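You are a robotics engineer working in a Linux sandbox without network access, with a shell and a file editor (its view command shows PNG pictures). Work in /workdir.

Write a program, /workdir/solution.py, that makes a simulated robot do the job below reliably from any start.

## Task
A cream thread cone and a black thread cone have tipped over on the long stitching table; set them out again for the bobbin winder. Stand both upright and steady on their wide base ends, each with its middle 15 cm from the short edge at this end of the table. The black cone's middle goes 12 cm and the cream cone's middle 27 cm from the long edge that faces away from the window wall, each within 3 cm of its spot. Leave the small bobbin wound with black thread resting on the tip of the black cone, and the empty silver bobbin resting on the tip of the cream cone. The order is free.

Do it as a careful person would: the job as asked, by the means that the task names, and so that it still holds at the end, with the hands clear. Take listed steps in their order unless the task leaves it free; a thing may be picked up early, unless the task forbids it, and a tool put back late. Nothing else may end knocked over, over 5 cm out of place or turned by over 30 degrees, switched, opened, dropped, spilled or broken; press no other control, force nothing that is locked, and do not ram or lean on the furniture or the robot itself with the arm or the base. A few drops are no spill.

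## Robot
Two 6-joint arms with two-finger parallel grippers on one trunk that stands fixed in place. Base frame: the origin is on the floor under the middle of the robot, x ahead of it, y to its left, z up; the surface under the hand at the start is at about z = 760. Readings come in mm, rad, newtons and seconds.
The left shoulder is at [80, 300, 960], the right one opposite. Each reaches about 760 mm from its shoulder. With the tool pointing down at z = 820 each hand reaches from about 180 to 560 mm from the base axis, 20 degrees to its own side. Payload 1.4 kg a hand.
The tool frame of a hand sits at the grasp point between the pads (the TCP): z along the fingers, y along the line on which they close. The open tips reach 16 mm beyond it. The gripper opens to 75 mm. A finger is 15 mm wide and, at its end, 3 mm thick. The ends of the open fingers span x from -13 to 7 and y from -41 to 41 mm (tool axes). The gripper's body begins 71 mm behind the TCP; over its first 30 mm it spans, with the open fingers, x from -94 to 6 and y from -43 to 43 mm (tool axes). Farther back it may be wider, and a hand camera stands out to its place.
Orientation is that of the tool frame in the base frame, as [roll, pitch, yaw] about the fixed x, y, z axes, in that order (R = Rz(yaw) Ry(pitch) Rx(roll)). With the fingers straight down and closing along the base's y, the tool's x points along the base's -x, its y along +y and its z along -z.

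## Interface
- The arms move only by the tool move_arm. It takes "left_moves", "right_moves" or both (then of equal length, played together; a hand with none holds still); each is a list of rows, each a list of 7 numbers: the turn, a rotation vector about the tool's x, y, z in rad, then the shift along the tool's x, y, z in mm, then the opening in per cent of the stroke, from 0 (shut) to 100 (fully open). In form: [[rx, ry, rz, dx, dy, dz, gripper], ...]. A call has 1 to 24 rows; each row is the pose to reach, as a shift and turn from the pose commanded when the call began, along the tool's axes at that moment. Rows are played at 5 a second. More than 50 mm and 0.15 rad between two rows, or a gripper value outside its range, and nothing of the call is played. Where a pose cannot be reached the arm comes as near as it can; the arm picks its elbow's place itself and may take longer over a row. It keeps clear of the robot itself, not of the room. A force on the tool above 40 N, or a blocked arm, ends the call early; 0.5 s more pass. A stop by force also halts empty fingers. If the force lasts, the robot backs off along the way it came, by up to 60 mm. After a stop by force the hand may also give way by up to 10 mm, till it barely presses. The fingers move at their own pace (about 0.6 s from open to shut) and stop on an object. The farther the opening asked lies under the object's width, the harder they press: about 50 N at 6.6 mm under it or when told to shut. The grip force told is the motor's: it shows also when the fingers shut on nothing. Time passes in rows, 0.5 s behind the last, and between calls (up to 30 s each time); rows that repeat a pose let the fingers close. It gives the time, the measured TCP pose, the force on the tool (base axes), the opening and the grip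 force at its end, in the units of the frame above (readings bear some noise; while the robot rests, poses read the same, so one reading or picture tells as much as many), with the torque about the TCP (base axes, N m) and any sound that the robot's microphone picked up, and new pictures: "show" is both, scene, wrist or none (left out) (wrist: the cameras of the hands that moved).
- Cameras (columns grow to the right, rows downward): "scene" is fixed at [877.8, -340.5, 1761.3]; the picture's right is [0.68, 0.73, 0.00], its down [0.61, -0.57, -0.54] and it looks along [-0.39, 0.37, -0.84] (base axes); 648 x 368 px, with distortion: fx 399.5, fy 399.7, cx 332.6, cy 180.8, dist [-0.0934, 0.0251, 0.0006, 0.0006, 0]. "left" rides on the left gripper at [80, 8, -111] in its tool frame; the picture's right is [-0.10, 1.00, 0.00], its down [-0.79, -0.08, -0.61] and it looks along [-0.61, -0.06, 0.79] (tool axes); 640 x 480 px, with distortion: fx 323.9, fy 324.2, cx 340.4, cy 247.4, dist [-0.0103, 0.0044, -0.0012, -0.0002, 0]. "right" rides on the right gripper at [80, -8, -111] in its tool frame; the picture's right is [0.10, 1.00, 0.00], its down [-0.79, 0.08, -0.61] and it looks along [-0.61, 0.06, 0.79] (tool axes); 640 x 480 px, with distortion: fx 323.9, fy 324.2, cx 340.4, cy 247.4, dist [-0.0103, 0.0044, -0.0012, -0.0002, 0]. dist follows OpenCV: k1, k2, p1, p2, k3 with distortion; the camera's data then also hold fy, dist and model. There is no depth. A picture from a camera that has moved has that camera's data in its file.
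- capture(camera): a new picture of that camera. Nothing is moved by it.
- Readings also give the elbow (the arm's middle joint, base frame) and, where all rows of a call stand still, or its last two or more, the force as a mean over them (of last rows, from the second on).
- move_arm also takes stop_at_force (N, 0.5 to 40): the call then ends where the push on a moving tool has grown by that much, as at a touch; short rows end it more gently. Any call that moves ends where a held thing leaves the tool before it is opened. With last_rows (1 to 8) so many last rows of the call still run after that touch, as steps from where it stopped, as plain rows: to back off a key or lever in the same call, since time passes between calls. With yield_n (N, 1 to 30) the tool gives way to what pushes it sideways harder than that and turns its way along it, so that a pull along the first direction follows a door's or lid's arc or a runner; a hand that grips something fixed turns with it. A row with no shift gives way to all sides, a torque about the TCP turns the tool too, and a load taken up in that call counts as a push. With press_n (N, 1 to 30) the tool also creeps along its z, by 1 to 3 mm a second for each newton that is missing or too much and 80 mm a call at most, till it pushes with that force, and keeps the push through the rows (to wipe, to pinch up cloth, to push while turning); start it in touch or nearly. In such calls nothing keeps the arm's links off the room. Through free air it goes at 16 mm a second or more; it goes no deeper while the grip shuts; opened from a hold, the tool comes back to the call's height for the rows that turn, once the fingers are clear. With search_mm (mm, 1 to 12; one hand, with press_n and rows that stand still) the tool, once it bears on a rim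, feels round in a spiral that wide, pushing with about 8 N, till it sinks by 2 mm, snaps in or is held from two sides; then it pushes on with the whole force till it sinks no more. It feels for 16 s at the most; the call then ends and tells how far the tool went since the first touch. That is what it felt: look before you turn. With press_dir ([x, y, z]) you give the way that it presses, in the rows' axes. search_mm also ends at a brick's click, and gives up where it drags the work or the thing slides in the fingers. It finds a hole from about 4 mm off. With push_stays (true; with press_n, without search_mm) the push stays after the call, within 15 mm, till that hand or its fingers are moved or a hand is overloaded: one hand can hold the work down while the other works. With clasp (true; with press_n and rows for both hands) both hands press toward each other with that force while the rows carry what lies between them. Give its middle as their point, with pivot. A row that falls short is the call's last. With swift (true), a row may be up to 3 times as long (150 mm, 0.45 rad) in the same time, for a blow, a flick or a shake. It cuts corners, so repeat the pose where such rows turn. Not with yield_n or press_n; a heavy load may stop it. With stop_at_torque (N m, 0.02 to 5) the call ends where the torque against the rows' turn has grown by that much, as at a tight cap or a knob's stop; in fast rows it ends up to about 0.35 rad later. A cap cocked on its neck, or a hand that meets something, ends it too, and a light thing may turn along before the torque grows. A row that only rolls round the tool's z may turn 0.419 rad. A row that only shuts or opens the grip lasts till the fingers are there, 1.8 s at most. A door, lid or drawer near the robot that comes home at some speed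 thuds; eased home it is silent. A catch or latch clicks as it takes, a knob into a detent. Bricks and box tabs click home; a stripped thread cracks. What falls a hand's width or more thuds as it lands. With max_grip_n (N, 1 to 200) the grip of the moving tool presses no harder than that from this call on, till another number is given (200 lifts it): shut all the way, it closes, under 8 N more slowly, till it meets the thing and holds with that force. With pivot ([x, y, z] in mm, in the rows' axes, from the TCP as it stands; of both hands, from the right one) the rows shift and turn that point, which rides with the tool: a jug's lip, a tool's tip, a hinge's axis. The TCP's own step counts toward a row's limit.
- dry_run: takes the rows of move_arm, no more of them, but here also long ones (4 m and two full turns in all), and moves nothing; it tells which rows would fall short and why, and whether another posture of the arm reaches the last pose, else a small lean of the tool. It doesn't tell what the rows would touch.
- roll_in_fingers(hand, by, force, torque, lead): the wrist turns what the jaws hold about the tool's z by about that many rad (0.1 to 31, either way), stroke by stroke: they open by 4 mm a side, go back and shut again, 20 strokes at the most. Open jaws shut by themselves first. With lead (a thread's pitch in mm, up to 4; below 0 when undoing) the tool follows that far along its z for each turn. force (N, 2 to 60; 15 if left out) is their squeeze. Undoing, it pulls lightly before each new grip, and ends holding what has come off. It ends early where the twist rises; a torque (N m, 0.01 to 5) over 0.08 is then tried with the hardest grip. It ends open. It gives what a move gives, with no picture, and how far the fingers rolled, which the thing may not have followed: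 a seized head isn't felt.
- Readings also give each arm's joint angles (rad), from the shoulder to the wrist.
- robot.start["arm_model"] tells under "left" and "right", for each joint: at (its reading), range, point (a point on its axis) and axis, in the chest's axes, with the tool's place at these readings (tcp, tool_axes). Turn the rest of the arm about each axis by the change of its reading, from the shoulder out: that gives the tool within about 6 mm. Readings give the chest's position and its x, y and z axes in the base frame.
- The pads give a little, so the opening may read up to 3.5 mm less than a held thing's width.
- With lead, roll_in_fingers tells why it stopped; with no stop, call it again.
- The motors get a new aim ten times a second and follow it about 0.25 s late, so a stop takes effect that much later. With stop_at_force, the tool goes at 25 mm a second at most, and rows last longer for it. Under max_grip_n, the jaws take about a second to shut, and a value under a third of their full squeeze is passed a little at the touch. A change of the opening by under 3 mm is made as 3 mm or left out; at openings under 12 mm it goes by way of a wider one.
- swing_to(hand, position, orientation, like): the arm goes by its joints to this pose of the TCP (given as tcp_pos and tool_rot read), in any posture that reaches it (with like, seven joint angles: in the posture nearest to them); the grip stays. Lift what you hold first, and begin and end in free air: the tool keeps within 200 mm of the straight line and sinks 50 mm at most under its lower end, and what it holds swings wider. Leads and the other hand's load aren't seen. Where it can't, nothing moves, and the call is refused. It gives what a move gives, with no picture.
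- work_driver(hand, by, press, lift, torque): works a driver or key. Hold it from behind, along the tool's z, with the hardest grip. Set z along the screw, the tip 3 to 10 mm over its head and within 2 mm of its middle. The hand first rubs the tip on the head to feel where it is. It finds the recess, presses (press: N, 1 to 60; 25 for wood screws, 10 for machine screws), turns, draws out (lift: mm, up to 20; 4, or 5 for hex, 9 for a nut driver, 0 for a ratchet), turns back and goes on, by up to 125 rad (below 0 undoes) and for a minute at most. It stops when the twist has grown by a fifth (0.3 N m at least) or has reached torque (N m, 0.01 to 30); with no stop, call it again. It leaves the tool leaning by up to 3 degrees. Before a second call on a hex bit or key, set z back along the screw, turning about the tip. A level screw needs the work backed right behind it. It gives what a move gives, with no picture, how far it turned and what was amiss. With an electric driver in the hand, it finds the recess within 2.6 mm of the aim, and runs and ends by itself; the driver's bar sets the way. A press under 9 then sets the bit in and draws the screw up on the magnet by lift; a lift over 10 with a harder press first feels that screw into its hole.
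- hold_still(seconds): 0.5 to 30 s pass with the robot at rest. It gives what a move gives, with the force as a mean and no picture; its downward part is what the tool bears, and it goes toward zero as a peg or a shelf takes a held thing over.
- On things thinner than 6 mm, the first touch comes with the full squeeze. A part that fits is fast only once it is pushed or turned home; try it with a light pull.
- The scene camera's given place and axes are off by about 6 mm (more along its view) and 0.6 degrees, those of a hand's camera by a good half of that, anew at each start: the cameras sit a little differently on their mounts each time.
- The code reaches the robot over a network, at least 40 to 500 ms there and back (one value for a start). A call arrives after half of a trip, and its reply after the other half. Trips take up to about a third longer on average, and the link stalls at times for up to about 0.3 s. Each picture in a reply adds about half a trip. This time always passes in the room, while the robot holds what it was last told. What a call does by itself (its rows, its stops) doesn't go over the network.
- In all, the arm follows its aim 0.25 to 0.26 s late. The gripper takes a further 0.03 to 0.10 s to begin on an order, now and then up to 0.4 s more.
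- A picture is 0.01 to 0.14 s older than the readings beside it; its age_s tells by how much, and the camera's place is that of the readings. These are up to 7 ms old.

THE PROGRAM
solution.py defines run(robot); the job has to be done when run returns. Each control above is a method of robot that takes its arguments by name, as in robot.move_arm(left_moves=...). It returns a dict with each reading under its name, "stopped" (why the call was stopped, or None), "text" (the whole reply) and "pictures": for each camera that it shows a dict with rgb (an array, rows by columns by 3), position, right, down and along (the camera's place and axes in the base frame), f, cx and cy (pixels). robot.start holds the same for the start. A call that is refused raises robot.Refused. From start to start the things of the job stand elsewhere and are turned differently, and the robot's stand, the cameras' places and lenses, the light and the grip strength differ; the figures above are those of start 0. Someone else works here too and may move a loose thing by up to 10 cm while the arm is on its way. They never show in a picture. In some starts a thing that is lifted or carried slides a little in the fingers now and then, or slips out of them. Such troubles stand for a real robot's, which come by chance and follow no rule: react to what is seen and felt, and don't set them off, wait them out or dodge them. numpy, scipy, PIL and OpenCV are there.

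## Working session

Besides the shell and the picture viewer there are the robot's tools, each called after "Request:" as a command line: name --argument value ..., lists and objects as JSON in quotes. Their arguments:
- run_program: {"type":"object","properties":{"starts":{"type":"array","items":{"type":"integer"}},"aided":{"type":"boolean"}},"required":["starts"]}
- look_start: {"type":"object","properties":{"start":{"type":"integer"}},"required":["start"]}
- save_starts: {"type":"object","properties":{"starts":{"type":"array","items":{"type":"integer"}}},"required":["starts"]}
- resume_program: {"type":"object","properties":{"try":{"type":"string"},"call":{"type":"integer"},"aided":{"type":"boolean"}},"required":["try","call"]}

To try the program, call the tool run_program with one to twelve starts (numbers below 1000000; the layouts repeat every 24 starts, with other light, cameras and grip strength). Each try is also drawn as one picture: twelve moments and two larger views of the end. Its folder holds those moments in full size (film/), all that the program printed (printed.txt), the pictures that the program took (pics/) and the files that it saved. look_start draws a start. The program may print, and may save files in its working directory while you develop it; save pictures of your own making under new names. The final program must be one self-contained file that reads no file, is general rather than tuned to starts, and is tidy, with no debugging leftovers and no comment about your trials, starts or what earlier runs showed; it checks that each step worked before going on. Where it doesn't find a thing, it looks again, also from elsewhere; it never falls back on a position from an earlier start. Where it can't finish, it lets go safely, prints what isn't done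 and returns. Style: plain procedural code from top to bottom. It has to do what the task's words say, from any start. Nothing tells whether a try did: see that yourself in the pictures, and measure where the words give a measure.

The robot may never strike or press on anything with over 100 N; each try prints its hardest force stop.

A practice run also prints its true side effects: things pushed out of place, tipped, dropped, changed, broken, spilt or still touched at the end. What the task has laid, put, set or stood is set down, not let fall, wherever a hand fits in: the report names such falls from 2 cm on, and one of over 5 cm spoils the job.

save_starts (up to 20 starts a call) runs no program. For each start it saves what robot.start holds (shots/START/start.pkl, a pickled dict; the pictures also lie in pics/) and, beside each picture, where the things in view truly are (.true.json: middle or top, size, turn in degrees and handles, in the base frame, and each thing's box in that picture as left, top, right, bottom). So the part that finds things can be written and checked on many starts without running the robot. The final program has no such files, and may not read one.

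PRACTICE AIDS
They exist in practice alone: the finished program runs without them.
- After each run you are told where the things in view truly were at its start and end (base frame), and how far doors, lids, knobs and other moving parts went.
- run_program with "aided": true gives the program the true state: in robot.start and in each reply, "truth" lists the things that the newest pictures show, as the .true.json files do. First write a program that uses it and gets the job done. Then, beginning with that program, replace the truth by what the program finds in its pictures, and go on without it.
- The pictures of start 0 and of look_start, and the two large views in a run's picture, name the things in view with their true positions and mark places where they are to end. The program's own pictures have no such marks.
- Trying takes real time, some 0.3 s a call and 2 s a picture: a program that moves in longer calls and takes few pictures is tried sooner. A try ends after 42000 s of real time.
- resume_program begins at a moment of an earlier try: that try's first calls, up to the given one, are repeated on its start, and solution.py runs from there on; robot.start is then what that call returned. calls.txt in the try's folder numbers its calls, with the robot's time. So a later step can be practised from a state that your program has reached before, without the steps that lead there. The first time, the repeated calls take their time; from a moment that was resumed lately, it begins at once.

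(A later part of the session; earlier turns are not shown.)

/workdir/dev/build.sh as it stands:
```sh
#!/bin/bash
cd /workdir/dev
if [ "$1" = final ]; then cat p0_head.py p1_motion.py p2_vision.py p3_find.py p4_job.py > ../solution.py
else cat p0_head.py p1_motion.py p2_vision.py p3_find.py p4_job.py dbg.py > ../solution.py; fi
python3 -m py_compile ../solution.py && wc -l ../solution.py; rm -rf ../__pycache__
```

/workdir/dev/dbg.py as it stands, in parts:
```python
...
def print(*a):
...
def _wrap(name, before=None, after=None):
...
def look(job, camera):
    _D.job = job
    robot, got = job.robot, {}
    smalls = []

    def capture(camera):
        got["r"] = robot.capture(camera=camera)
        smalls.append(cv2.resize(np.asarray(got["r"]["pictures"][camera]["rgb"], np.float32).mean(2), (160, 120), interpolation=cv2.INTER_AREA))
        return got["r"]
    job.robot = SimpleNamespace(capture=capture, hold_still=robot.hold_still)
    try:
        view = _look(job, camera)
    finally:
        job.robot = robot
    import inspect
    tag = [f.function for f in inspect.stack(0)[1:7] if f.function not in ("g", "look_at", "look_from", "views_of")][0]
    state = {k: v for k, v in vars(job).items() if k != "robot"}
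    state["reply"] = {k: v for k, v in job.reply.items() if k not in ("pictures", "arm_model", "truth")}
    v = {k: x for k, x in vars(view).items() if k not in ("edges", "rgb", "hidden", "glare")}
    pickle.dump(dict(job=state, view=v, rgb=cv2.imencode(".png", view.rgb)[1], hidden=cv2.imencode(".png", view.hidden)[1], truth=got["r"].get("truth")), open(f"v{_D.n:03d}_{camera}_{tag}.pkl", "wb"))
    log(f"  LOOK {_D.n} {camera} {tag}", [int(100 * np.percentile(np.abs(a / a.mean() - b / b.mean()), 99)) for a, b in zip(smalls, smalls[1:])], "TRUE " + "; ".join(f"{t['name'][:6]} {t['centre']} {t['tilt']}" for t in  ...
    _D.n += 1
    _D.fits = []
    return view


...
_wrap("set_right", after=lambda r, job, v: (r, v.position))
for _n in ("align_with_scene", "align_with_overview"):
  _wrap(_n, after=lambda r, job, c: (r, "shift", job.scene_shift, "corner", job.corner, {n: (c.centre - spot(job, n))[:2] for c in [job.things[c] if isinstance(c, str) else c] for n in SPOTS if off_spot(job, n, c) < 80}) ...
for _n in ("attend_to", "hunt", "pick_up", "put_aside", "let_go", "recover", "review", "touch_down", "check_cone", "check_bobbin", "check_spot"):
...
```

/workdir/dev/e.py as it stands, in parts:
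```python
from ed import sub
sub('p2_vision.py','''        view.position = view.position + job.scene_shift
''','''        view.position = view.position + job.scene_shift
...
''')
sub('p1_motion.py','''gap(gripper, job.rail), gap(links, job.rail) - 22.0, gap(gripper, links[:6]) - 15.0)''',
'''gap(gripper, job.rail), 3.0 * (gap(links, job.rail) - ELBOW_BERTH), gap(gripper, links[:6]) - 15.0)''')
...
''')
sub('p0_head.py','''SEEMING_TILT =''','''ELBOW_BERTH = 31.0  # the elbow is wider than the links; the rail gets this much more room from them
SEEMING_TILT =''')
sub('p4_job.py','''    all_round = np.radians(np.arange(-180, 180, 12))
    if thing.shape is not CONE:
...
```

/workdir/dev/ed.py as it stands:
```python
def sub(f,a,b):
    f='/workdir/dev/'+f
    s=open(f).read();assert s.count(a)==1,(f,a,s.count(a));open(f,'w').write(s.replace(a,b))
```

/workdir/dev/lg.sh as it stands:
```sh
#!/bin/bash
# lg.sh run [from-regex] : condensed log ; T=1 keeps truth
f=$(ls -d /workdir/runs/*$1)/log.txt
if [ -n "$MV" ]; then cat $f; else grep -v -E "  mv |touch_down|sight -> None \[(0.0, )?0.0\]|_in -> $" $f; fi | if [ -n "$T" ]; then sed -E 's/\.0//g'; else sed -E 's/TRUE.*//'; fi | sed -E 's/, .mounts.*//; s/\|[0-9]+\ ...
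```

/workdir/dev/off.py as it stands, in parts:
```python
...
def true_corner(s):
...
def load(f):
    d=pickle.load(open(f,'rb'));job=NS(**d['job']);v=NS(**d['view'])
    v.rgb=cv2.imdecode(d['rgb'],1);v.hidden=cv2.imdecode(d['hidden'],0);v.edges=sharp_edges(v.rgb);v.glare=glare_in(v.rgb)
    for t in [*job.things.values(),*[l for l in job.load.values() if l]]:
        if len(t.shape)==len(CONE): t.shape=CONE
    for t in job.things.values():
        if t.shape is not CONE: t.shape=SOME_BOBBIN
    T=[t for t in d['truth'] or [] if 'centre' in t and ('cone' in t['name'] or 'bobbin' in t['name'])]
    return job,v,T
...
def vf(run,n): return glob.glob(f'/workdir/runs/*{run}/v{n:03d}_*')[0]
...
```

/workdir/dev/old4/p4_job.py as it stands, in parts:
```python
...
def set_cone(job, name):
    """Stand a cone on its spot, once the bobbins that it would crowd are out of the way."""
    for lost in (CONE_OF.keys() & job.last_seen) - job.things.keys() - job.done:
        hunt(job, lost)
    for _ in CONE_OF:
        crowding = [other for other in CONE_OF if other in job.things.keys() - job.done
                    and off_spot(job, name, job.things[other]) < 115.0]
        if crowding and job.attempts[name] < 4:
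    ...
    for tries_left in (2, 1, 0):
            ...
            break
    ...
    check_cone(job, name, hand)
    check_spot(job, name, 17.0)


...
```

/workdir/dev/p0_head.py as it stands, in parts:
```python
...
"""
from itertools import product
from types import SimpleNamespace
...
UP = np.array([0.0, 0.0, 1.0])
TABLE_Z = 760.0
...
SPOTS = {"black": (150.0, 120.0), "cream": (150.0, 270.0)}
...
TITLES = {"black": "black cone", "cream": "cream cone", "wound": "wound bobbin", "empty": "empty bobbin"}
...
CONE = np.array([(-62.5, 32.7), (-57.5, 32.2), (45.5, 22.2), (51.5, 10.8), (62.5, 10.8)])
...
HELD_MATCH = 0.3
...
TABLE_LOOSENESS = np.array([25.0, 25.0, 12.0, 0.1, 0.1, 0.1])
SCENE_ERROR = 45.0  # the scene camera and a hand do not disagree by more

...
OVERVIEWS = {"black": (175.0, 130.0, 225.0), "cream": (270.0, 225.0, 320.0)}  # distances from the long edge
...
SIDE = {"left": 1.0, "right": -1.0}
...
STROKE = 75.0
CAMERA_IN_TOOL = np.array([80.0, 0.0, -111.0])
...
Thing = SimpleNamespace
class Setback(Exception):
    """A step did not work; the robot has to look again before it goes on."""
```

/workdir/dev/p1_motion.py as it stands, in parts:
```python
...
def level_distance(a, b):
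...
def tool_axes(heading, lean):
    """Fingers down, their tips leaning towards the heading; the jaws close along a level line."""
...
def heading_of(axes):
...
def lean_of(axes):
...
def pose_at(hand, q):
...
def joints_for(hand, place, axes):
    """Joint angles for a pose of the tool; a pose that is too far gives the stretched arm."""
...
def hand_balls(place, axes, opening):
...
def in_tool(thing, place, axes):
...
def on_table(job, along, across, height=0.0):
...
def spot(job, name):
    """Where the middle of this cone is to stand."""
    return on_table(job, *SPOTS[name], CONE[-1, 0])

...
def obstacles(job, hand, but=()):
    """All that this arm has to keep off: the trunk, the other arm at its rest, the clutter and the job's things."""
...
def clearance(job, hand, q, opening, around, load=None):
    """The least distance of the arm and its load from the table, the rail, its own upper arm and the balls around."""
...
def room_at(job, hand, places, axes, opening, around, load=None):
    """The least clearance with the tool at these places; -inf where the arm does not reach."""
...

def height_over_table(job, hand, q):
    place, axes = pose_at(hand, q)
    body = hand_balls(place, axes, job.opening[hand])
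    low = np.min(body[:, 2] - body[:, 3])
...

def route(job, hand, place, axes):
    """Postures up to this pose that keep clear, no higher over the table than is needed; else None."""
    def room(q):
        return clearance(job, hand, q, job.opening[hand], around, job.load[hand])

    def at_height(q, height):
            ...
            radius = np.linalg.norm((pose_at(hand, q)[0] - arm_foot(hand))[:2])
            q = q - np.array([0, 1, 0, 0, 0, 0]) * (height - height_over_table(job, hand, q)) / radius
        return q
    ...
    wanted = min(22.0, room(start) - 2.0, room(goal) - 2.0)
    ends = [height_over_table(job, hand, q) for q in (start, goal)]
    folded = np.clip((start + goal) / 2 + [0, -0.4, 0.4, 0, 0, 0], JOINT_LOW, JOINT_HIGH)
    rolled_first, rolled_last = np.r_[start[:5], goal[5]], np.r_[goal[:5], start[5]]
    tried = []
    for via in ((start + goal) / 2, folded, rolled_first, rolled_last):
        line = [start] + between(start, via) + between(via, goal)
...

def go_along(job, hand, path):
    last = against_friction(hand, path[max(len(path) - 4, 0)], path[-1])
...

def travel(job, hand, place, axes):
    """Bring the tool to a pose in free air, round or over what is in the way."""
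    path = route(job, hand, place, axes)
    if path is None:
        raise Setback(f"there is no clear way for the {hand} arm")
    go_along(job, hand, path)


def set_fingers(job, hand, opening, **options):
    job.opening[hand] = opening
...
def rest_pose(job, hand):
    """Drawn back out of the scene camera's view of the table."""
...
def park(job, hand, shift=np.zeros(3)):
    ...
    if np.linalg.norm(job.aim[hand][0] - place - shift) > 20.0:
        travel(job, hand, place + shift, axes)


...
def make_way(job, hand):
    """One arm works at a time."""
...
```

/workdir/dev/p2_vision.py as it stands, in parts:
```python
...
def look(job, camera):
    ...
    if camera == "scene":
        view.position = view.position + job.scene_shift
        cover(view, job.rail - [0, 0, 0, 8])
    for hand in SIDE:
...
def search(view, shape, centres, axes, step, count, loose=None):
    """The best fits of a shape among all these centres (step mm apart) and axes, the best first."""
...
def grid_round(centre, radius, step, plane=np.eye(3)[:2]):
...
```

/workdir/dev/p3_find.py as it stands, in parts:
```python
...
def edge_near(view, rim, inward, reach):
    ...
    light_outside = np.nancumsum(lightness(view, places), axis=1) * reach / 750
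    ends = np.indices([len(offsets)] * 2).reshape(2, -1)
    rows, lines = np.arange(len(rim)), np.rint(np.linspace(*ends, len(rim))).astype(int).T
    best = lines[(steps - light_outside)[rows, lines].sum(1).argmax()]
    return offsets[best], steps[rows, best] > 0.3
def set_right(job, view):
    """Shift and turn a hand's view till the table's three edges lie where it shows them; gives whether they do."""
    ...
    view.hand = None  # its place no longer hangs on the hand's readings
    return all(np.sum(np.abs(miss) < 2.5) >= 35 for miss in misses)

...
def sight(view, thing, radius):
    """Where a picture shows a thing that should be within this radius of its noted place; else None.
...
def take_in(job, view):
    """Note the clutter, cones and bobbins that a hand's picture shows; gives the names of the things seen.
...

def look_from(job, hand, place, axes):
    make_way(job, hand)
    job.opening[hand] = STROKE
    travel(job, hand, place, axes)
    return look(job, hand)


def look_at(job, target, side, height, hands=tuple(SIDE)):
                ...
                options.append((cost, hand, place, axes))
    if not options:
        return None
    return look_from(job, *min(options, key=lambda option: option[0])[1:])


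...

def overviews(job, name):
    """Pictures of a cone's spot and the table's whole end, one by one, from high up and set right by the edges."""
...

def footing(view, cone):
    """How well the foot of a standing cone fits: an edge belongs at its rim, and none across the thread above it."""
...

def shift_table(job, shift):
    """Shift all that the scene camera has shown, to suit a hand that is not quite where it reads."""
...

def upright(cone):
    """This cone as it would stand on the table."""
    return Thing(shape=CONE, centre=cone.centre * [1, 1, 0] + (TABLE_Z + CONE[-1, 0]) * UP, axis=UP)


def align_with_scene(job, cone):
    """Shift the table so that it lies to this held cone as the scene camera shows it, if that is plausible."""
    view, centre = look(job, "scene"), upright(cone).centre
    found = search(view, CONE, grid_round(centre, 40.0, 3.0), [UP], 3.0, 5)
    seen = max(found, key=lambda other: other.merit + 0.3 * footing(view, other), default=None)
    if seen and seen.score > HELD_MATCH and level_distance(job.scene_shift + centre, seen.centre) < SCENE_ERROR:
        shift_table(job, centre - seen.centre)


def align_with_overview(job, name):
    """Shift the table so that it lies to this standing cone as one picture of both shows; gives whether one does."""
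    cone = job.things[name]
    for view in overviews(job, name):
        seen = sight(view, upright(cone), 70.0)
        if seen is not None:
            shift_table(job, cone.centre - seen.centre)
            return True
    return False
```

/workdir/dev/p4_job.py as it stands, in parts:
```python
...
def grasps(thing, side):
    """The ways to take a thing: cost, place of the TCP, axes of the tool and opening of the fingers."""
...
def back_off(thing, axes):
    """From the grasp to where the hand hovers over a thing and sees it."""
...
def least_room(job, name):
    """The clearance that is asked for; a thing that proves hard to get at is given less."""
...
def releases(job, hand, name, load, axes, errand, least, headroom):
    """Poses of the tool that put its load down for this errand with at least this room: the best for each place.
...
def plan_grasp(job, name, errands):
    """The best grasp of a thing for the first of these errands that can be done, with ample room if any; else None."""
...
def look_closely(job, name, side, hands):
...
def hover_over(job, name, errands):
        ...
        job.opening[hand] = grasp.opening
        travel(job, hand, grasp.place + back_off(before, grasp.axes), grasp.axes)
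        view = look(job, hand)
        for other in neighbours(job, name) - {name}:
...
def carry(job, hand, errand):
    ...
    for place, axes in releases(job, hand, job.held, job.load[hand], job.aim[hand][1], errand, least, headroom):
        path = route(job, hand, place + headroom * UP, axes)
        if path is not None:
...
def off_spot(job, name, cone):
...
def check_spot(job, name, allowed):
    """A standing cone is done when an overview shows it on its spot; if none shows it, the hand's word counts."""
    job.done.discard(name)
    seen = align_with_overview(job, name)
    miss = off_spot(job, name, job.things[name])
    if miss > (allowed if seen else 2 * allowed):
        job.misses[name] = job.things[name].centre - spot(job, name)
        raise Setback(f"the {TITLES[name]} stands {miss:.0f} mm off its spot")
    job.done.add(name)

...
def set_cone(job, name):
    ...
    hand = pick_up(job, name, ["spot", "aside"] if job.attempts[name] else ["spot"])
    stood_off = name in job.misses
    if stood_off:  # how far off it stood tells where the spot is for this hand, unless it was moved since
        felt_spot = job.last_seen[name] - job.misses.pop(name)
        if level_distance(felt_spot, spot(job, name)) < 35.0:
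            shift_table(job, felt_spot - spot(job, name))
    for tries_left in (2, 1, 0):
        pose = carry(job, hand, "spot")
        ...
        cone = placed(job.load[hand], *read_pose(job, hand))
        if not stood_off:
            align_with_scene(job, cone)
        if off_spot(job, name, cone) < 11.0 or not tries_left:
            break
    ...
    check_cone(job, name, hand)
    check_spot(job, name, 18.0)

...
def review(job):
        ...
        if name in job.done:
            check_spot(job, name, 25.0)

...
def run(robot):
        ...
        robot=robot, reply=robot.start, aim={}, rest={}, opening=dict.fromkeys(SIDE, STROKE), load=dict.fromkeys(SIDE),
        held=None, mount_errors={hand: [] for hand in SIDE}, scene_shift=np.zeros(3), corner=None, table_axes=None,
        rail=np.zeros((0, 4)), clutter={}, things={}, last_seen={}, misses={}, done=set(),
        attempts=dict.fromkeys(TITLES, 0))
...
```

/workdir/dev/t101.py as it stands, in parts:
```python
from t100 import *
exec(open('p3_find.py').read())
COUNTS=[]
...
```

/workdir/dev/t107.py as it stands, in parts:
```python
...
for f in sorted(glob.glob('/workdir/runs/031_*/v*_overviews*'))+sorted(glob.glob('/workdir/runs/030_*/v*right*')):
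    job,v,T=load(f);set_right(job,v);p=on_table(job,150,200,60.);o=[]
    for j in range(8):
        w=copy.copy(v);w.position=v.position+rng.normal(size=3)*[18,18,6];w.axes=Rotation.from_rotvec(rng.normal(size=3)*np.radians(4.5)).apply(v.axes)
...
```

View /workdir/pics/m.png

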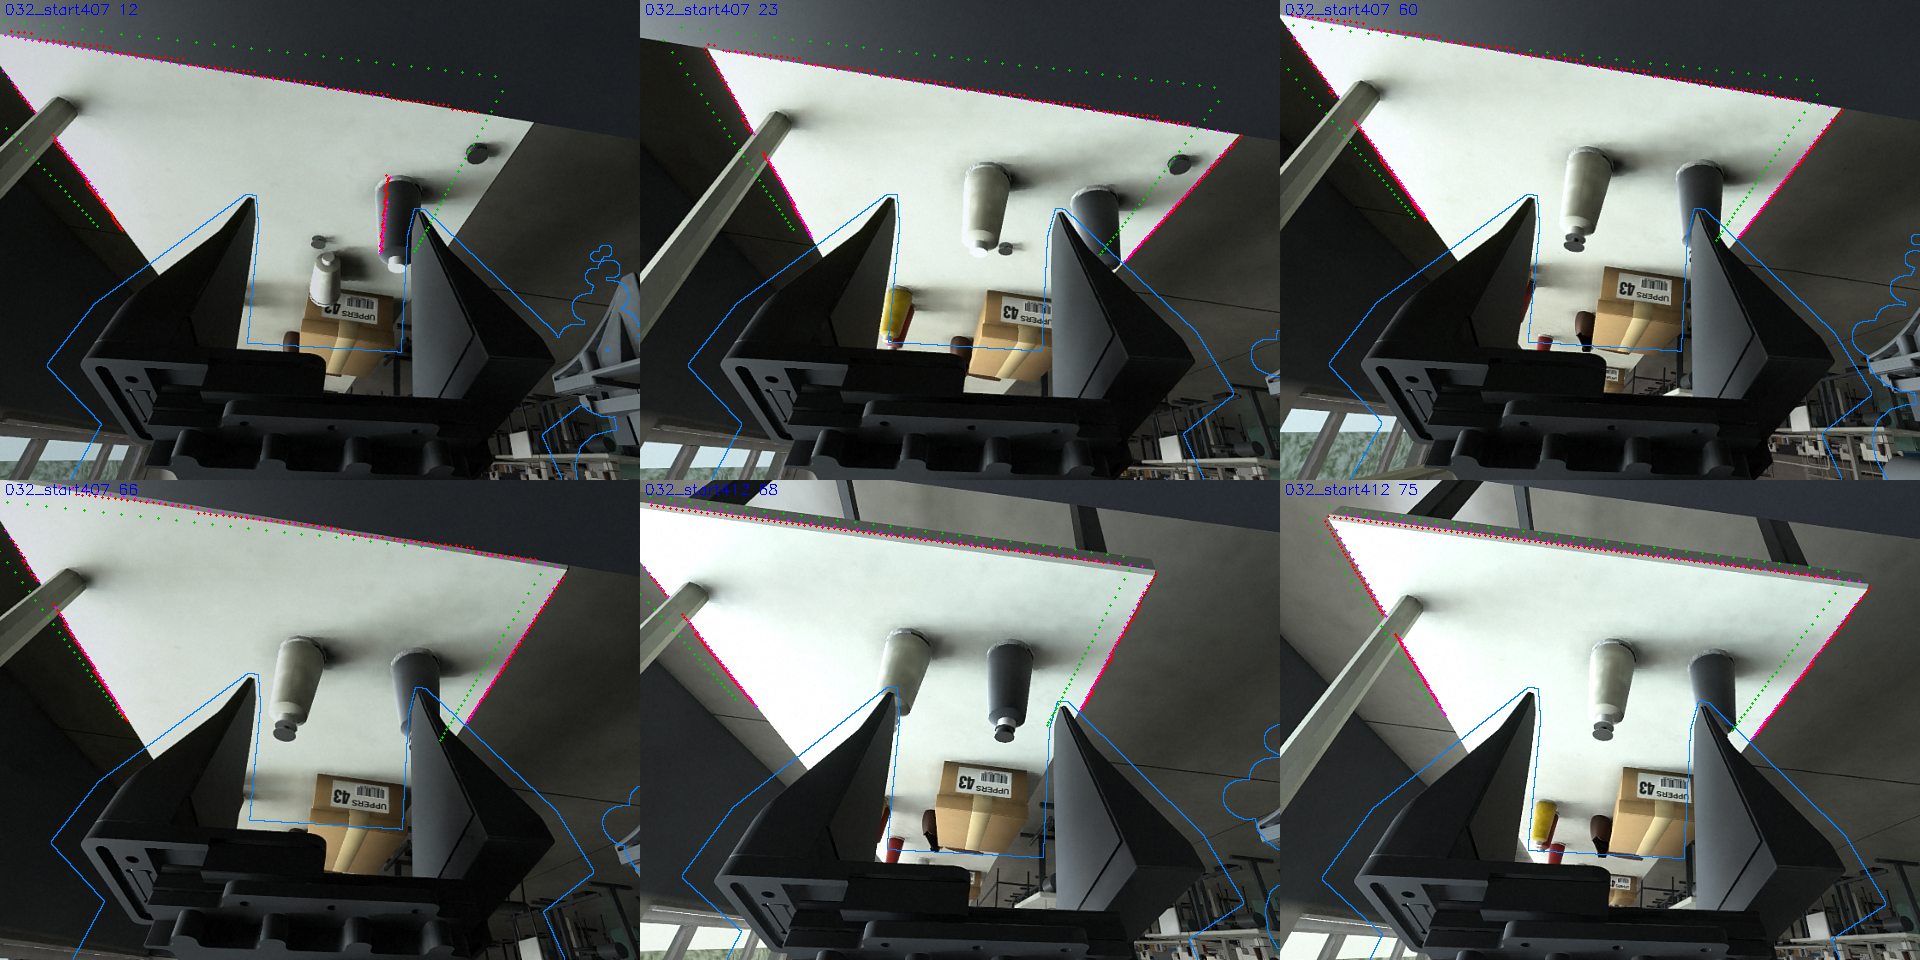

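```bash
cd /workdir/dev; export OMP_NUM_THREADS=1 OPENBLAS_NUM_THREADS=1
./lg.sh 032_start405 2>/dev/null | grep -B12 -A8 -m1 "no clear way"
cat > t110.py <<'EOF'
from off import *
import off
for run,n in [('032_start410',52)]+eval(sys.argv[1]):
    job,v,T=load(vf(run,n));take_in(job,v)
    print(run,job.aim['right'][0],joints_for('right',*job.aim['right'])*100,job.corner,{k:t.centre for k,t in job.things.items()})
    g=plan_grasp(job,'empty',['tip','aside']);th=job.things['empty']
    print(g.hand,g.place,np.degrees(heading_of(g.axes)),g.room)
    _lf=look_from
    def look_from(job,hand,place,axes):
        around=obstacles(job,hand);q=joints_for(hand,place,axes);q0=joints_for(hand,*job.aim[hand])
        print('look pose',place,np.degrees(heading_of(axes)),np.degrees(lean_of(axes)),q*100,'room',clearance(job,hand,q,75,around),'start room',clearance(job,hand,q0,75,around))
        print('direct',route(job,hand,place,axes) is not None)
        print('to rest',route(job,hand,*rest_pose(job,hand)) is not None)
        a=job.aim[hand];job.aim[hand]=rest_pose(job,hand);print('from rest',route(job,hand,place,axes) is not None);job.aim[hand]=a
        print([round(clearance(job,hand,x,75,around)) for x in np.linspace(q0,q,12)])
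    off.look_from=look_from
    look_closely(job,'empty',heading_of(g.axes),['right'])
EOF
python3 t110.py "[]"
```

```text
[317] attend_to === empty
[317] pick_up === empty ['tip', 'aside']
[317] plan_grasp -> empty ['tip', 'aside'] right cost -0.35 [ 372.9 -280.9  799.9] head 116 lean 2 op 48.0 room 14
[324]   LOOK 51 right look_closely [2] 
[324] sight -> None [(0.01), (0.08), (0.07)]
[324] sight -> None [(0.08), (0.07), 0.0]
[324] take_in -> ([], 'clutter', 13
[324] sight -> (0.44 [ 359.1 -271.4  786.5] ax [  0   4 100]) moved [-14.4  10.8  -2.5]
[324] plan_grasp -> empty ['tip', 'aside'] right cost -0.88 [ 354.7 -269.4  796.5] head -20 lean 31 op 38.0 room 8
[332]   LOOK 52 right hover_over [15] 
[332] sight -> (0.73 [ 358.3 -285.   772.6] ax [ -4   7 100]) moved [ -0.8 -13.6 -13.9]
[332] plan_grasp -> empty ['tip', 'aside'] right cost 0.22 [ 357.3 -283.3  783.5] head 124 lean 5 op 48.0 room 6
[332] PRINT Setback: there is no clear way for the right arm.
[332] recover === 
[335] attend_to === empty
[335] pick_up === empty ['tip', 'aside']
[335] plan_grasp -> empty ['tip', 'aside'] right cost -0.02 [ 357.3 -283.3  783.5] head 124 lean 5 op 48.0 room 6
[335] PRINT Setback: there is no clear way for the right arm.
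[335] recover === 
[335] attend_to === empty
[335] pick_up === empty ['tip', 'aside']
032_start410 [ 283.7 -280.8  929.9] [  8.2 -25.1 223.1  89.4   1.5   7.8] [247.4 168.7 760. ] {'cream': array([ 392. , -121.6,  818.5]), 'black': array([386.2,  46.7, 831. ]), 'empty': array([ 298.4, -306.6,  782.5])}
right [ 298.7 -305.9  793.6] 43.98009151536424 24.011531302042627
look pose [ 215.4 -389.7  900. ] 45.0 45.00000000000001 [-101.2  -22.5  242.9  116.   -76.  -188.6] room 32.202690498123786 start room 15.274742769995271
direct False
to rest True
from rest False
[15, -29, -73, -103, -106, -80, -39, 4, 22, 33, 32, 32]
```

```bash
cd /workdir/dev; export OMP_NUM_THREADS=1 OPENBLAS_NUM_THREADS=1
cat > t111.py <<'EOF'
from off import *
R={}
for f in sorted(glob.glob('/workdir/runs/03[12]_*/v*_overviews*'))+sorted(glob.glob('/workdir/runs/030_*/v*right*')):
    job,v,T=load(f);s=int(f.split('start')[1][:3]);tc=true_corner(s);p0=v.position
    if s==407 or not set_right(job,v): continue
    est=job.corner-(v.position-p0)
    R.setdefault(s,[(job.corner-job.scene_shift-tc)[:2],np.degrees(job.table_axes[0,1])]).append((est-tc)[:2])
A=[];B=[]
for s,r in R.items():
    print(s,'scene',r[0],'yaw %.1f'%r[1],'overview mean',np.mean(r[2:],0),'sd',np.std(r[2:],0),len(r)-2);A.append(r[0]);B.append(r[2])
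A=np.array(A);B=np.array(B)
for n,x in (('scene',A),('over',B),('mean',(A+B)/2)): print(n,x.mean(0),np.sqrt((x**2).mean(0)),np.abs(x).max(0))
EOF
python3 t111.py
```

```text
321 scene [-2.5  3. ] yaw -0.4 overview mean [-14.1  12.3] sd [0.7 7.9] 11
408 scene [ 3.8 -6. ] yaw -0.0 overview mean [ 13.9 -17.8] sd [1.5 2.3] 10
317 scene [-6.4  2. ] yaw 0.1 overview mean [12.5 -5.3] sd [1.1 5. ] 12
401 scene [-9.9 -1.1] yaw 1.1 overview mean [-11.2  14.5] sd [2.1 4.2] 13
403 scene [ -3.6 -12.8] yaw -0.3 overview mean [-8.9  4.5] sd [1.4 4.3] 14
404 scene [-6.3  1.9] yaw -0.1 overview mean [ 8.4 -9.7] sd [1.8 2.6] 13
405 scene [2.4 3.4] yaw -0.3 overview mean [ 3.6 -4.7] sd [1.3 2.9] 16
406 scene [-12.1  -7.6] yaw -0.8 overview mean [  9.9 -11.7] sd [0.8 3.1] 10
410 scene [-0.6 13.2] yaw 0.4 overview mean [-13.7  19.5] sd [1.  3.4] 14
412 scene [-13.9   0.5] yaw -0.8 overview mean [-6.3  8.1] sd [3.  4.9] 10
415 scene [-10.3  21.4] yaw 0.4 overview mean [-2.7 -3.3] sd [1.4 5.3] 10
400 scene [  2.  -15.9] yaw -0.5 overview mean [-4.2  0.4] sd [1.3 9.1] 3
scene [-4.8  0.2] [7.5 9.9] [13.9 21.4]
over [-1.7  1.4] [10.2 12.7] [14.9 25.2]
mean [-3.2  0.8] [6.8 9.1] [12.5 19.2]
```

```bash
cd /workdir/dev; export OMP_NUM_THREADS=1 OPENBLAS_NUM_THREADS=1; mkdir -p old6; cp p*.py dbg.py old6/
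python3 - <<'EOF'
from ed import sub
# spots carry the shift, the table and rail stay
sub('p1_motion.py','''    """Where the middle of this cone is to stand."""
    return on_table(job, *SPOTS[name], CONE[-1, 0])''','''    """Where the middle of this cone is to stand, as the hands read it."""
    return on_table(job, *SPOTS[name], CONE[-1, 0]) + job.spot_shift''')
sub('p2_vision.py','''        view.position = view.position + job.scene_shift
''','')
sub('p0_head.py','''SCENE_ERROR = 45.0  # the scene camera and a hand do not disagree by more''','''MOST_SHIFT = 45.0  # a hand's readings and the table's noted place do not disagree by more''')
s=open('p3_find.py').read()
a=s.index('def shift_table')
s=s[:a]+'''def upright(cone):
    """This cone as it would stand on the table."""
    return Thing(shape=CONE, centre=cone.centre * [1, 1, 0] + (TABLE_Z + CONE[-1, 0]) * UP, axis=UP)


def place_in_scene(job, cone):
    """Where on the table the scene camera shows this cone, which a hand holds upright on it; else None."""
    view = look(job, "scene")
    found = search(view, CONE, grid_round(upright(cone).centre, 40.0, 3.0), [UP], 3.0, 5)
    seen = max(found, key=lambda other: other.merit + 0.3 * footing(view, other), default=None)
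    return seen.centre if seen and seen.score > HELD_MATCH else None


def place_in_overview(job, name):
    """Where on the table an overview shows this standing cone; else None."""
    for view in overviews(job, name):
        seen = sight(view, upright(job.things[name]), 70.0)
        if seen is not None:
            return seen.centre
    return None


def shift_spots(job, read, shown):
    """Shift the spots by as much as a hand reads a cone off its place on the table; gives whether that is plausible."""
    plausible = shown is not None and level_distance(read, shown) < MOST_SHIFT
    if plausible:
        job.spot_shift = (read - shown) * [1, 1, 0]
    return plausible
'''
open('p3_find.py','w').write(s)
sub('p4_job.py','''    seen = align_with_overview(job, name)
    miss = off_spot(job, name, job.things[name])
    if miss > (allowed if seen else 2 * allowed):
        job.misses[name] = job.things[name].centre - spot(job, name)
        raise Setback(f"the {TITLES[name]} stands {miss:.0f} mm off its spot")
''','''    cone, shown = job.things[name], place_in_overview(job, name)
    shift_spots(job, cone.centre, shown)
    miss = off_spot(job, name, cone) if shown is None else level_distance(shown, on_table(job, *SPOTS[name]))
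    if miss > (2 * allowed if shown is None else allowed):
        job.misplaced[name] = shown
        raise Setback(f"the {TITLES[name]} stands {miss:.0f} mm off its spot")
''')
sub('p4_job.py','''    stood_off = name in job.misses
    if stood_off:  # how far off it stood tells where the spot is for this hand, unless it was moved since
        felt_spot = job.last_seen[name] - job.misses.pop(name)
        if level_distance(felt_spot, spot(job, name)) < 35.0:
            shift_table(job, felt_spot - spot(job, name))
''','''    spot_is_known = shift_spots(job, job.last_seen[name], job.misplaced.pop(name, None))
''')
sub('p4_job.py','''        if not stood_off:
            align_with_scene(job, cone)
''','''        if not spot_is_known:
            shift_spots(job, cone.centre, place_in_scene(job, cone))
''')
sub('p4_job.py','check_spot(job, name, 18.0)','check_spot(job, name, 17.0)')
sub('p4_job.py','check_spot(job, name, 25.0)','check_spot(job, name, 24.0)')
sub('p4_job.py','scene_shift=np.zeros(3)','spot_shift=np.zeros(3)')
sub('p4_job.py','misses={}','misplaced={}')
# edges
sub('p3_find.py','''    ends = np.indices([len(offsets)] * 2).reshape(2, -1)
    rows, lines = np.arange(len(rim)), np.rint(np.linspace(*ends, len(rim))).astype(int).T
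''','''    ends = np.nonzero(np.abs(offsets - offsets[:, None]) < 0.3 * level_distance(rim[0], rim[-1]))
    rows, lines = np.arange(len(rim)), np.rint(np.linspace(*ends, len(rim))).astype(int).T
''')
sub('p3_find.py','''    return all(np.sum(np.abs(miss) < 2.5) >= 35 for miss in misses)''','''    return min(map(len, misses)) >= 35 and np.linalg.norm(change[:3]) < 60.0''')
# looking: only where there is a way
sub('p3_find.py','''def look_from(job, hand, place, axes):
    make_way(job, hand)
    job.opening[hand] = STROKE
    travel(job, hand, place, axes)
    return look(job, hand)
''','''def look_from(job, poses):
    """A picture from the first of these poses (hand, place, axes) that the arm has a clear way to; else None."""
    for hand, place, axes in islice(poses, 20):
        path = route(job, hand, place, axes, STROKE)
        if path is not None:
            make_way(job, hand)
            job.opening[hand] = STROKE
            go_along(job, hand, path)
            return look(job, hand)
    return None
''')
sub('p3_find.py','''    if not options:
        return None
    return look_from(job, *min(options, key=lambda option: option[0])[1:])
''','''    return look_from(job, (option[1:] for option in sorted(options, key=lambda option: option[0])))
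''')
s=open('p3_find.py').read()
a,b=s.index('def overviews'),s.index('def footing')
s=s[:a]+'''def overview_poses(job, across):
    """Poses high over the table's end, the best first; the trunk must not hide the short edge from the camera."""
    back = min(160.0, 2.0 * (on_table(job, 0.0, across)[0] - 175.0))
    for hand, height in product(("right", "left"), np.arange(400.0, 290.0, -10.0)):
        axes = tool_axes(0.0, np.arctan2(back, height) - 0.14)
        place = on_table(job, -back, across, height) - axes @ CAMERA_IN_TOOL
        if room_at(job, hand, [place], axes, STROKE, obstacles(job, hand)) > 15.0:
            yield hand, place, axes


def overviews(job, name):
    """Pictures of a cone's spot and the table's whole end, one by one, each set right by the table's edges."""
    for across in OVERVIEWS[name]:
        view = look_from(job, overview_poses(job, across))
        if view is not None and set_right(job, view):
            yield view


'''+s[b:]
open('p3_find.py','w').write(s)
sub('p0_head.py','from itertools import product','from itertools import islice, product')
sub('p1_motion.py','''def height_over_table(job, hand, q):
    place, axes = pose_at(hand, q)
    body = hand_balls(place, axes, job.opening[hand])''','''def height_over_table(job, hand, q, opening):
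    place, axes = pose_at(hand, q)
    body = hand_balls(place, axes, opening)''')
sub('p1_motion.py','def route(job, hand, place, axes):','def route(job, hand, place, axes, opening):')
sub('p1_motion.py','clearance(job, hand, q, job.opening[hand], around, job.load[hand])','clearance(job, hand, q, opening, around, job.load[hand])')
sub('p1_motion.py','(height - height_over_table(job, hand, q))','(height - height_over_table(job, hand, q, opening))')
sub('p1_motion.py','[height_over_table(job, hand, q) for q','[height_over_table(job, hand, q, opening) for q')
sub('p1_motion.py','''    path = route(job, hand, place, axes)
    if path is None:''','''    path = route(job, hand, place, axes, job.opening[hand])
    if path is None:''')
sub('p4_job.py','route(job, hand, place + headroom * UP, axes)','route(job, hand, place + headroom * UP, axes, job.opening[hand])')
EOF
grep -n "scene_shift\|misses\b" p*.py; grep -n "def plan_grasp" -A24 p4_job.py
```

```text
p2_vision.py:88:    slopes, misses = [], []
p2_vision.py:102:        misses.append((np.array(where) - 2) / 5 - 30)
p2_vision.py:103:    error, residue = np.linalg.lstsq(np.vstack(slopes), np.hstack(misses), rcond=None)[:2]
p3_find.py:57:        misses = offsets[steps.argmax(1)]
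p3_find.py:58:        weights = found = (steps.max(1) > 0.1) & (np.abs(misses) < reach)
p3_find.py:60:            shift = np.linalg.lstsq(slopes * weights[:, None], misses * weights, rcond=None)[0]
p3_find.py:61:            weights = found / np.hypot(1, (slopes @ shift - misses) / 1.5)
p3_find.py:93:        slopes, misses = [], []
p3_find.py:99:            misses.append(offsets[plain])
p3_find.py:100:        slope, miss = np.vstack(slopes), np.hstack(misses)
p3_find.py:104:    return min(map(len, misses)) >= 35 and np.linalg.norm(change[:3]) < 60.0
95:def plan_grasp(job, name, errands):
96-    """The best grasp of a thing for the first of these errands that can be done, with ample room if any; else None."""
97-    thing, least, options = job.things[name], least_room(job, name), []
98-    for hand in SIDE:
99-        around = obstacles(job, hand, [name])
100-        for cost, place, axes, opening in grasps(thing, favoured_side(job, name)):
101-            way = [place + share * back_off(thing, axes) for share in (0.0, 0.4, 1.0)]
102-            room = room_at(job, hand, way, axes, opening, around)
103-            if room > least:
104-                cost += effort(job, hand, place, axes) - min(room, 10.0) / 15 - min(room, 25.0) / 40
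105-                options.append(SimpleNamespace(cost=cost, room=room, hand=hand, place=place, axes=axes,
106-                                               opening=opening))
107-    for least, errand in product(sorted({AMPLE_ROOM, least}, reverse=True), errands):
108-        tried = set()
109-        for grasp in sorted((grasp for grasp in options if grasp.room > least), key=lambda grasp: grasp.cost):
110-            load = in_tool(thing, grasp.place, grasp.axes)
111-            sort = (grasp.hand, round(np.arctan2(load.axis[0], load.axis[2]) / 0.12))
112-            if sort not in tried and any(releases(job, grasp.hand, name, load, grasp.axes, errand, least, 60.0)):
113-                return grasp
114-            tried.add(sort)
115-    return None
116-
117-
118-# ---------------------------------------------------------------- taking and putting down
119-
```

```bash
cd /workdir/dev; export OMP_NUM_THREADS=1 OPENBLAS_NUM_THREADS=1
python3 - <<'EOF'
from ed import sub
sub('p4_job.py','''        tried = set()
        for grasp in sorted((grasp for grasp in options if grasp.room > least), key=lambda grasp: grasp.cost):
            load = in_tool(thing, grasp.place, grasp.axes)
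            sort = (grasp.hand, round(np.arctan2(load.axis[0], load.axis[2]) / 0.12))
            if sort not in tried and any(releases(job, grasp.hand, name, load, grasp.axes, errand, least, 60.0)):
                return grasp
            tried.add(sort)
    return None
''','''        unfit = set()
        for grasp in sorted((grasp for grasp in options if grasp.room > least), key=lambda grasp: grasp.cost):
            hand, load = grasp.hand, in_tool(thing, grasp.place, grasp.axes)
            hold = (hand, round(np.arctan2(load.axis[0], load.axis[2]) / 0.12))
            side = (hand, round(heading_of(grasp.axes) / 0.3))
            if hold in unfit or side in cut_off:
                continue
            if not any(releases(job, hand, name, load, grasp.axes, errand, least, 60.0)):
                unfit.add(hold)
                continue
            grasp.path = route(job, hand, grasp.place + back_off(thing, grasp.axes), grasp.axes, grasp.opening)
            if grasp.path is not None:
                return grasp
            cut_off.add(side)
    return None
''')
sub('p4_job.py','thing, least, options = job.things[name], least_room(job, name), []','thing, least, options, cut_off = job.things[name], least_room(job, name), [], set()')
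sub('p4_job.py','''        travel(job, hand, grasp.place + back_off(before, grasp.axes), grasp.axes)
''','''        go_along(job, hand, grasp.path)
''')
sub('p1_motion.py','''def travel(job, hand, place, axes):
    """Bring the tool to a pose in free air, round or over what is in the way."""
    path = route(job, hand, place, axes, job.opening[hand])
    if path is None:
        raise Setback(f"there is no clear way for the {hand} arm")
    go_along(job, hand, path)


''','')
sub('p1_motion.py','''        travel(job, hand, place + shift, axes)
''','''        path = route(job, hand, place + shift, axes, job.opening[hand])
        if path is None:
            raise Setback(f"there is no clear way back for the {hand} arm")
        go_along(job, hand, path)
''')
sub('dbg.py','''for _n in ("align_with_scene", "align_with_overview"):
  _wrap(_n, after=lambda r, job, c: (r, "shift", job.scene_shift, "corner", job.corner, {n: (c.centre - spot(job, n))[:2] for c in [job.things[c] if isinstance(c, str) else c] for n in SPOTS if off_spot(job, n, c) < 80}))''',
'''_wrap("shift_spots", after=lambda r, job, a, b: (r, "shift", job.spot_shift, b is not None and {n: (b - on_table(job, *SPOTS[n]))[:2] for n in SPOTS if level_distance(b, on_table(job, *SPOTS[n])) < 80}))''')
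sub('dbg.py','''"g", "look_at", "look_from", "views_of"''','''"g", "look_at", "look_from", "views_of", "place_in_overview"''')
sub('off.py','''    v.rgb=cv2.imdecode''','''    if not hasattr(job,'spot_shift'): job.spot_shift=np.zeros(3)
    v.rgb=cv2.imdecode''')
EOF
grep -n "travel" p*.py; ./build.sh; awk 'length>120' p*.py
cat > t110.py <<'EOF'
from off import *
import off
for run,n in eval(sys.argv[1]):
    job,v,T=load(vf(run,n))
    if run[-3:]=='410':take_in(job,v)
    else: job.things['empty']=sight(v,job.things['empty'],35.)
    print(run,job.aim['right'][0],joints_for('right',*job.aim['right'])*100,job.corner,{k:t.centre for k,t in job.things.items()})
    for att in range(3):
        job.attempts['empty']=att
        t=time.time();g=plan_grasp(job,'empty',['tip','aside']);th=job.things['empty']
        print(att,g and (g.hand,g.place,np.degrees(heading_of(g.axes)),np.degrees(lean_of(g.axes)),g.room),time.time()-t)
    off.go_along=lambda job,hand,path:print('go',pose_at(hand,path[-1])[0],np.degrees(heading_of(pose_at(hand,path[-1])[1])),len(path))
    off.look=lambda *a:None;off.make_way=lambda *a:None
    t=time.time();look_closely(job,'empty',heading_of(g.axes),['right']);print(time.time()-t)
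EOF
python3 t110.py "[('032_start410',52),('032_start405',52)]"; python3 t107.py 2 6 2>&1 | tail -3
```

```text
1772 ../solution.py
032_start410 [ 283.7 -280.8  929.9] [  8.2 -25.1 223.1  89.4   1.5   7.8] [247.4 168.7 760. ] {'cream': array([ 392. , -121.6,  818.5]), 'black': array([386.2,  46.7, 831. ]), 'empty': array([ 298.4, -306.6,  782.5])}
0 ('right', array([ 298.7, -305.9,  793.6]), np.float64(43.98009151536424), np.float64(2.1542440545870702), np.float64(24.011531302042627)) 0.3739004135131836
1 ('right', array([ 298.7, -305.9,  793.6]), np.float64(43.98009151536424), np.float64(2.1542440545870702), np.float64(24.011531302042627)) 0.3782832622528076
2 ('right', array([ 298.7, -305.9,  793.6]), np.float64(43.98009151536424), np.float64(2.1542440545870702), np.float64(24.011531302042627)) 0.3806130886077881
go [ 298.4 -306.6  900. ] 59.99999999999999 12
0.2634553909301758
032_start405 [ 344.5 -267.6  835.3] [ 21.8   0.3 247.3  23.   30.1  48.5] [248.4 208.2 760. ] {'empty': array([ 358.3, -285. ,  772.6]), 'cream': array([405. , -74.4, 821.1]), 'black': array([403.4,  67.7, 831.2])}
0 ('right', array([ 352.9, -279.4,  780.5]), np.float64(-44.05143156022103), np.float64(49.70021515323104), np.float64(5.054251579052391)) 0.6961095333099365
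1 ('right', array([ 352.9, -279.4,  780.5]), np.float64(-44.05143156022103), np.float64(49.70021515323104), np.float64(5.054251579052391)) 0.7007136344909668
2 ('right', array([ 352.9, -279.4,  780.5]), np.float64(-44.05143156022103), np.float64(49.70021515323104), np.float64(5.054251579052391)) 0.6824362277984619
go [ 306.3 -232.9  900. ] -45.0 10
0.01439523696899414
030_start412/v003_ False [-19.3 -69. ]
[[117   3   0]
 [233   6   1]]
```

```bash
cd /workdir/dev; export OMP_NUM_THREADS=1 OPENBLAS_NUM_THREADS=1
sed -i '/^exec(open/d; s/^DBG=.*//; s/031_\*/03[12]_*/; s/for j in range(8)/for j in range(3)/' t107.py
sed -i "s/    job,v,T=load(f);set_right(job,v);p=/    job,v,T=load(f)\n    if '407' in f or not set_right(job,v): print('skip',f[14:33]);continue\n    p=/" t107.py
python3 t107.py > o1.txt &
cat > t112.py <<'EOF'
from off import *
job,v,T=load(vf('032_start405',52));job.things['empty']=th=sight(v,job.things['empty'],35.)
hand='right';around=obstacles(job,hand)
G=[]
for cost,place,axes,op in grasps(th,0.2):
    way=[place+s*back_off(th,axes) for s in (0,.4,1)]
    r=room_at(job,hand,way,axes,op,obstacles(job,hand,['empty']))
    if r>0:G.append((r,np.degrees(heading_of(axes)),np.degrees(lean_of(axes)),op,place,axes))
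for g in sorted(G,key=lambda g:-g[0])[:14]:print(np.array(g[:4]))
g=max((g for g in G if g[1]>100),key=lambda g:g[0]);goal=joints_for(hand,g[4]+back_off(th,g[5]),g[5]);start=joints_for(hand,*job.aim[hand])
print(start*100,goal*100)
print([round(clearance(job,hand,x,48,around)) for x in np.linspace(start,goal,12)])
print(route(job,hand,g[4]+back_off(th,g[5]),g[5],48) is not None)
job.aim[hand]=rest_pose(job,hand);print(joints_for(hand,*job.aim[hand])*100,route(job,hand,g[4]+back_off(th,g[5]),g[5],48) is not None)
EOF
python3 t112.py; wait; cat o1.txt
```

```text
[ 18.3 -83.9  42.4  48. ]
[ 16.6 -83.9  42.4  38. ]
[ 12.6 -75.9  42.7  48. ]
[ 11.6 -75.9  42.7  38. ]
[  7.3 -75.9  49.7  48. ]
[  7.3 -75.9  49.7  38. ]
[  7.2 -44.1  49.7  38. ]
[  7.  -68.   42.8  48. ]
[  6.9 -68.   49.8  48. ]
[  6.9 -68.   49.8  38. ]
[  6.9 -68.   42.8  38. ]
[  6.8 -52.   49.8  48. ]
[  6.8 -52.   49.8  38. ]
[  6.7 -60.   49.9  48. ]
[ 21.8   0.3 247.3  23.   30.1  48.5] [  24.4   19.5  227.1   65.1    8.1 -192.1]
[3, 7, 8, 2, 0, 1, 7, 9, -12, -30, -18, 6]
False
[ 38.1  -7.5 205.7 116.   -0.    0. ] False
031_start321/v013_ False [ 1.4 -4. ]
031_start408/v025_ False [108.7  72.8] False [138.   69.2]
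skip 032_start317/v067_r
032_start401/v019_ False [ 14.1 118.4]
032_start401/v061_ False [29.1 91.6]
032_start401/v063_ False [145.7  88.7]
032_start403/v065_ False [ 0.8 -1.4] False [148.4  89.7]
032_start405/v055_ False [ 8.6 -2.1]
032_start406/v032_ False [10.6 -8.5]
032_start406/v065_ False [89.5 84.3]
skip 032_start407/v012_r
skip 032_start407/v013_r
skip 032_start407/v014_r
skip 032_start407/v023_r
skip 032_start407/v031_r
skip 032_start407/v058_r
skip 032_start407/v059_r
skip 032_start407/v060_r
skip 032_start407/v061_r
skip 032_start407/v062_r
skip 032_start407/v063_r
skip 032_start407/v064_r
skip 032_start407/v065_r
skip 032_start407/v066_r
skip 032_start407/v067_r
032_start410/v028_ False [74.7 63.4]
032_start410/v036_ True [-4.8  8. ]
032_start412/v012_ True [ 2.7 -7. ] False [187.1  77. ]
032_start412/v053_ True [ 2.3 -6.4] True [ 1.9 -8.1]
032_start412/v069_ False [11.8 -7.9]
032_start412/v070_ False [-1.4  5.9]
032_start412/v072_ False [111.  145.4]
032_start412/v074_ False [-74.  65.]
032_start412/v076_ True [ 2.2 -5.9]
032_start412/v077_ False [6. 2.]
032_start415/v060_ False [36.  83.4]
032_start415/v062_ False [ 85.2 106.4]
030_start405/v002_ True [-3.6  6.5]
[[305  20   5]
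 [ 95   0   1]]
```

```bash
cd /workdir/dev; export OMP_NUM_THREADS=1 OPENBLAS_NUM_THREADS=1
cat > t113.py <<'EOF'
from off import *
import off,inspect
src=open('p1_motion.py').read();src=src[src.index('def route'):src.index('def go_along')]
job,v,T=load(vf('032_start405',52));job.things['empty']=th=sight(v,job.things['empty'],35.)
hand='right';around=obstacles(job,hand)
G=[]
for cost,place,axes,op in grasps(th,0.2):
    way=[place+s*back_off(th,axes) for s in (0,.4,1)]
    r=room_at(job,hand,way,axes,op,obstacles(job,hand,['empty']))
    if r>0:G.append((r,np.degrees(heading_of(axes)),np.degrees(lean_of(axes)),op,place,axes))
g=max((g for g in G if g[1]>100),key=lambda g:g[0]);P=(g[4]+back_off(th,g[5]),g[5]);a0=job.aim[hand]
for via in ['rolled_first+[.3,0,0,0,0,0]','rolled_last+[.3,0,0,0,0,0]','(start+goal)/2+[.3,0,0,0,0,0]','np.r_[(start+goal)[:5]/2+[.3,0,0,0,0],goal[5]]','goal+[.3,0,0,0,0,0]','goal+[.5,0,0,0,0,0]','goal+[.3,.3,-.3,0,0,0]','goal+[0,.3,-.5,0,0,0]']:
    d=dict(vars(off));exec(src.replace('((start + goal) / 2, folded, rolled_first, rolled_last)',f'[{via}]'),d);o=[]
    for a,b in ((a0,P),(rest_pose(job,hand),P),(P,rest_pose(job,hand))):
        job.aim[hand]=a;p=d['route'](job,hand,*b,48);o.append(p and round(min(clearance(job,hand,q,48,around) for q in p)))
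    print(via,o)
EOF
python3 t113.py
```

```text
rolled_first+[.3,0,0,0,0,0] [None, 6, None]
rolled_last+[.3,0,0,0,0,0] [None, None, 6]
(start+goal)/2+[.3,0,0,0,0,0] [None, None, None]
np.r_[(start+goal)[:5]/2+[.3,0,0,0,0],goal[5]] [None, 6, None]
goal+[.3,0,0,0,0,0] [None, 5, None]
goal+[.5,0,0,0,0,0] [3, 6, None]
goal+[.3,.3,-.3,0,0,0] [1, 6, None]
goal+[0,.3,-.5,0,0,0] [None, None, None]
```

```bash
cd /workdir/dev; export OMP_NUM_THREADS=1 OPENBLAS_NUM_THREADS=1
python3 - <<'EOF'
from ed import sub
sub('p1_motion.py','''    tried = []
    for via in ((start + goal) / 2, folded, rolled_first, rolled_last):''','''    inward, tried = np.array([-0.5 * SIDE[hand], 0, 0, 0, 0, 0]), []
    for via in ((start + goal) / 2, folded, rolled_first, rolled_last, goal + inward, start + inward):''')
EOF
python3 t110.py "[('032_start405',52)]"; sed -i 's/^    for name in SPOTS:\n        for view in overviews//' dbg.py; ./build.sh
```

```text
032_start405 [ 344.5 -267.6  835.3] [ 21.8   0.3 247.3  23.   30.1  48.5] [248.4 208.2 760. ] {'empty': array([ 358.3, -285. ,  772.6]), 'cream': array([405. , -74.4, 821.1]), 'black': array([403.4,  67.7, 831.2])}
0 ('right', array([ 357.3, -283.3,  783.5]), np.float64(123.98919734116673), np.float64(4.85355949128668), np.float64(5.383173039625682)) 0.7282454967498779
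1 ('right', array([ 357.3, -283.3,  783.5]), np.float64(123.98919734116673), np.float64(4.85355949128668), np.float64(5.383173039625682)) 0.7307653427124023
2 ('right', array([ 357.3, -283.3,  783.5]), np.float64(123.98919734116673), np.float64(4.85355949128668), np.float64(5.383173039625682)) 0.732783317565918
go [ 306.3 -232.9  900. ] -45.0 10
0.9074912071228027
1772 ../solution.py
```

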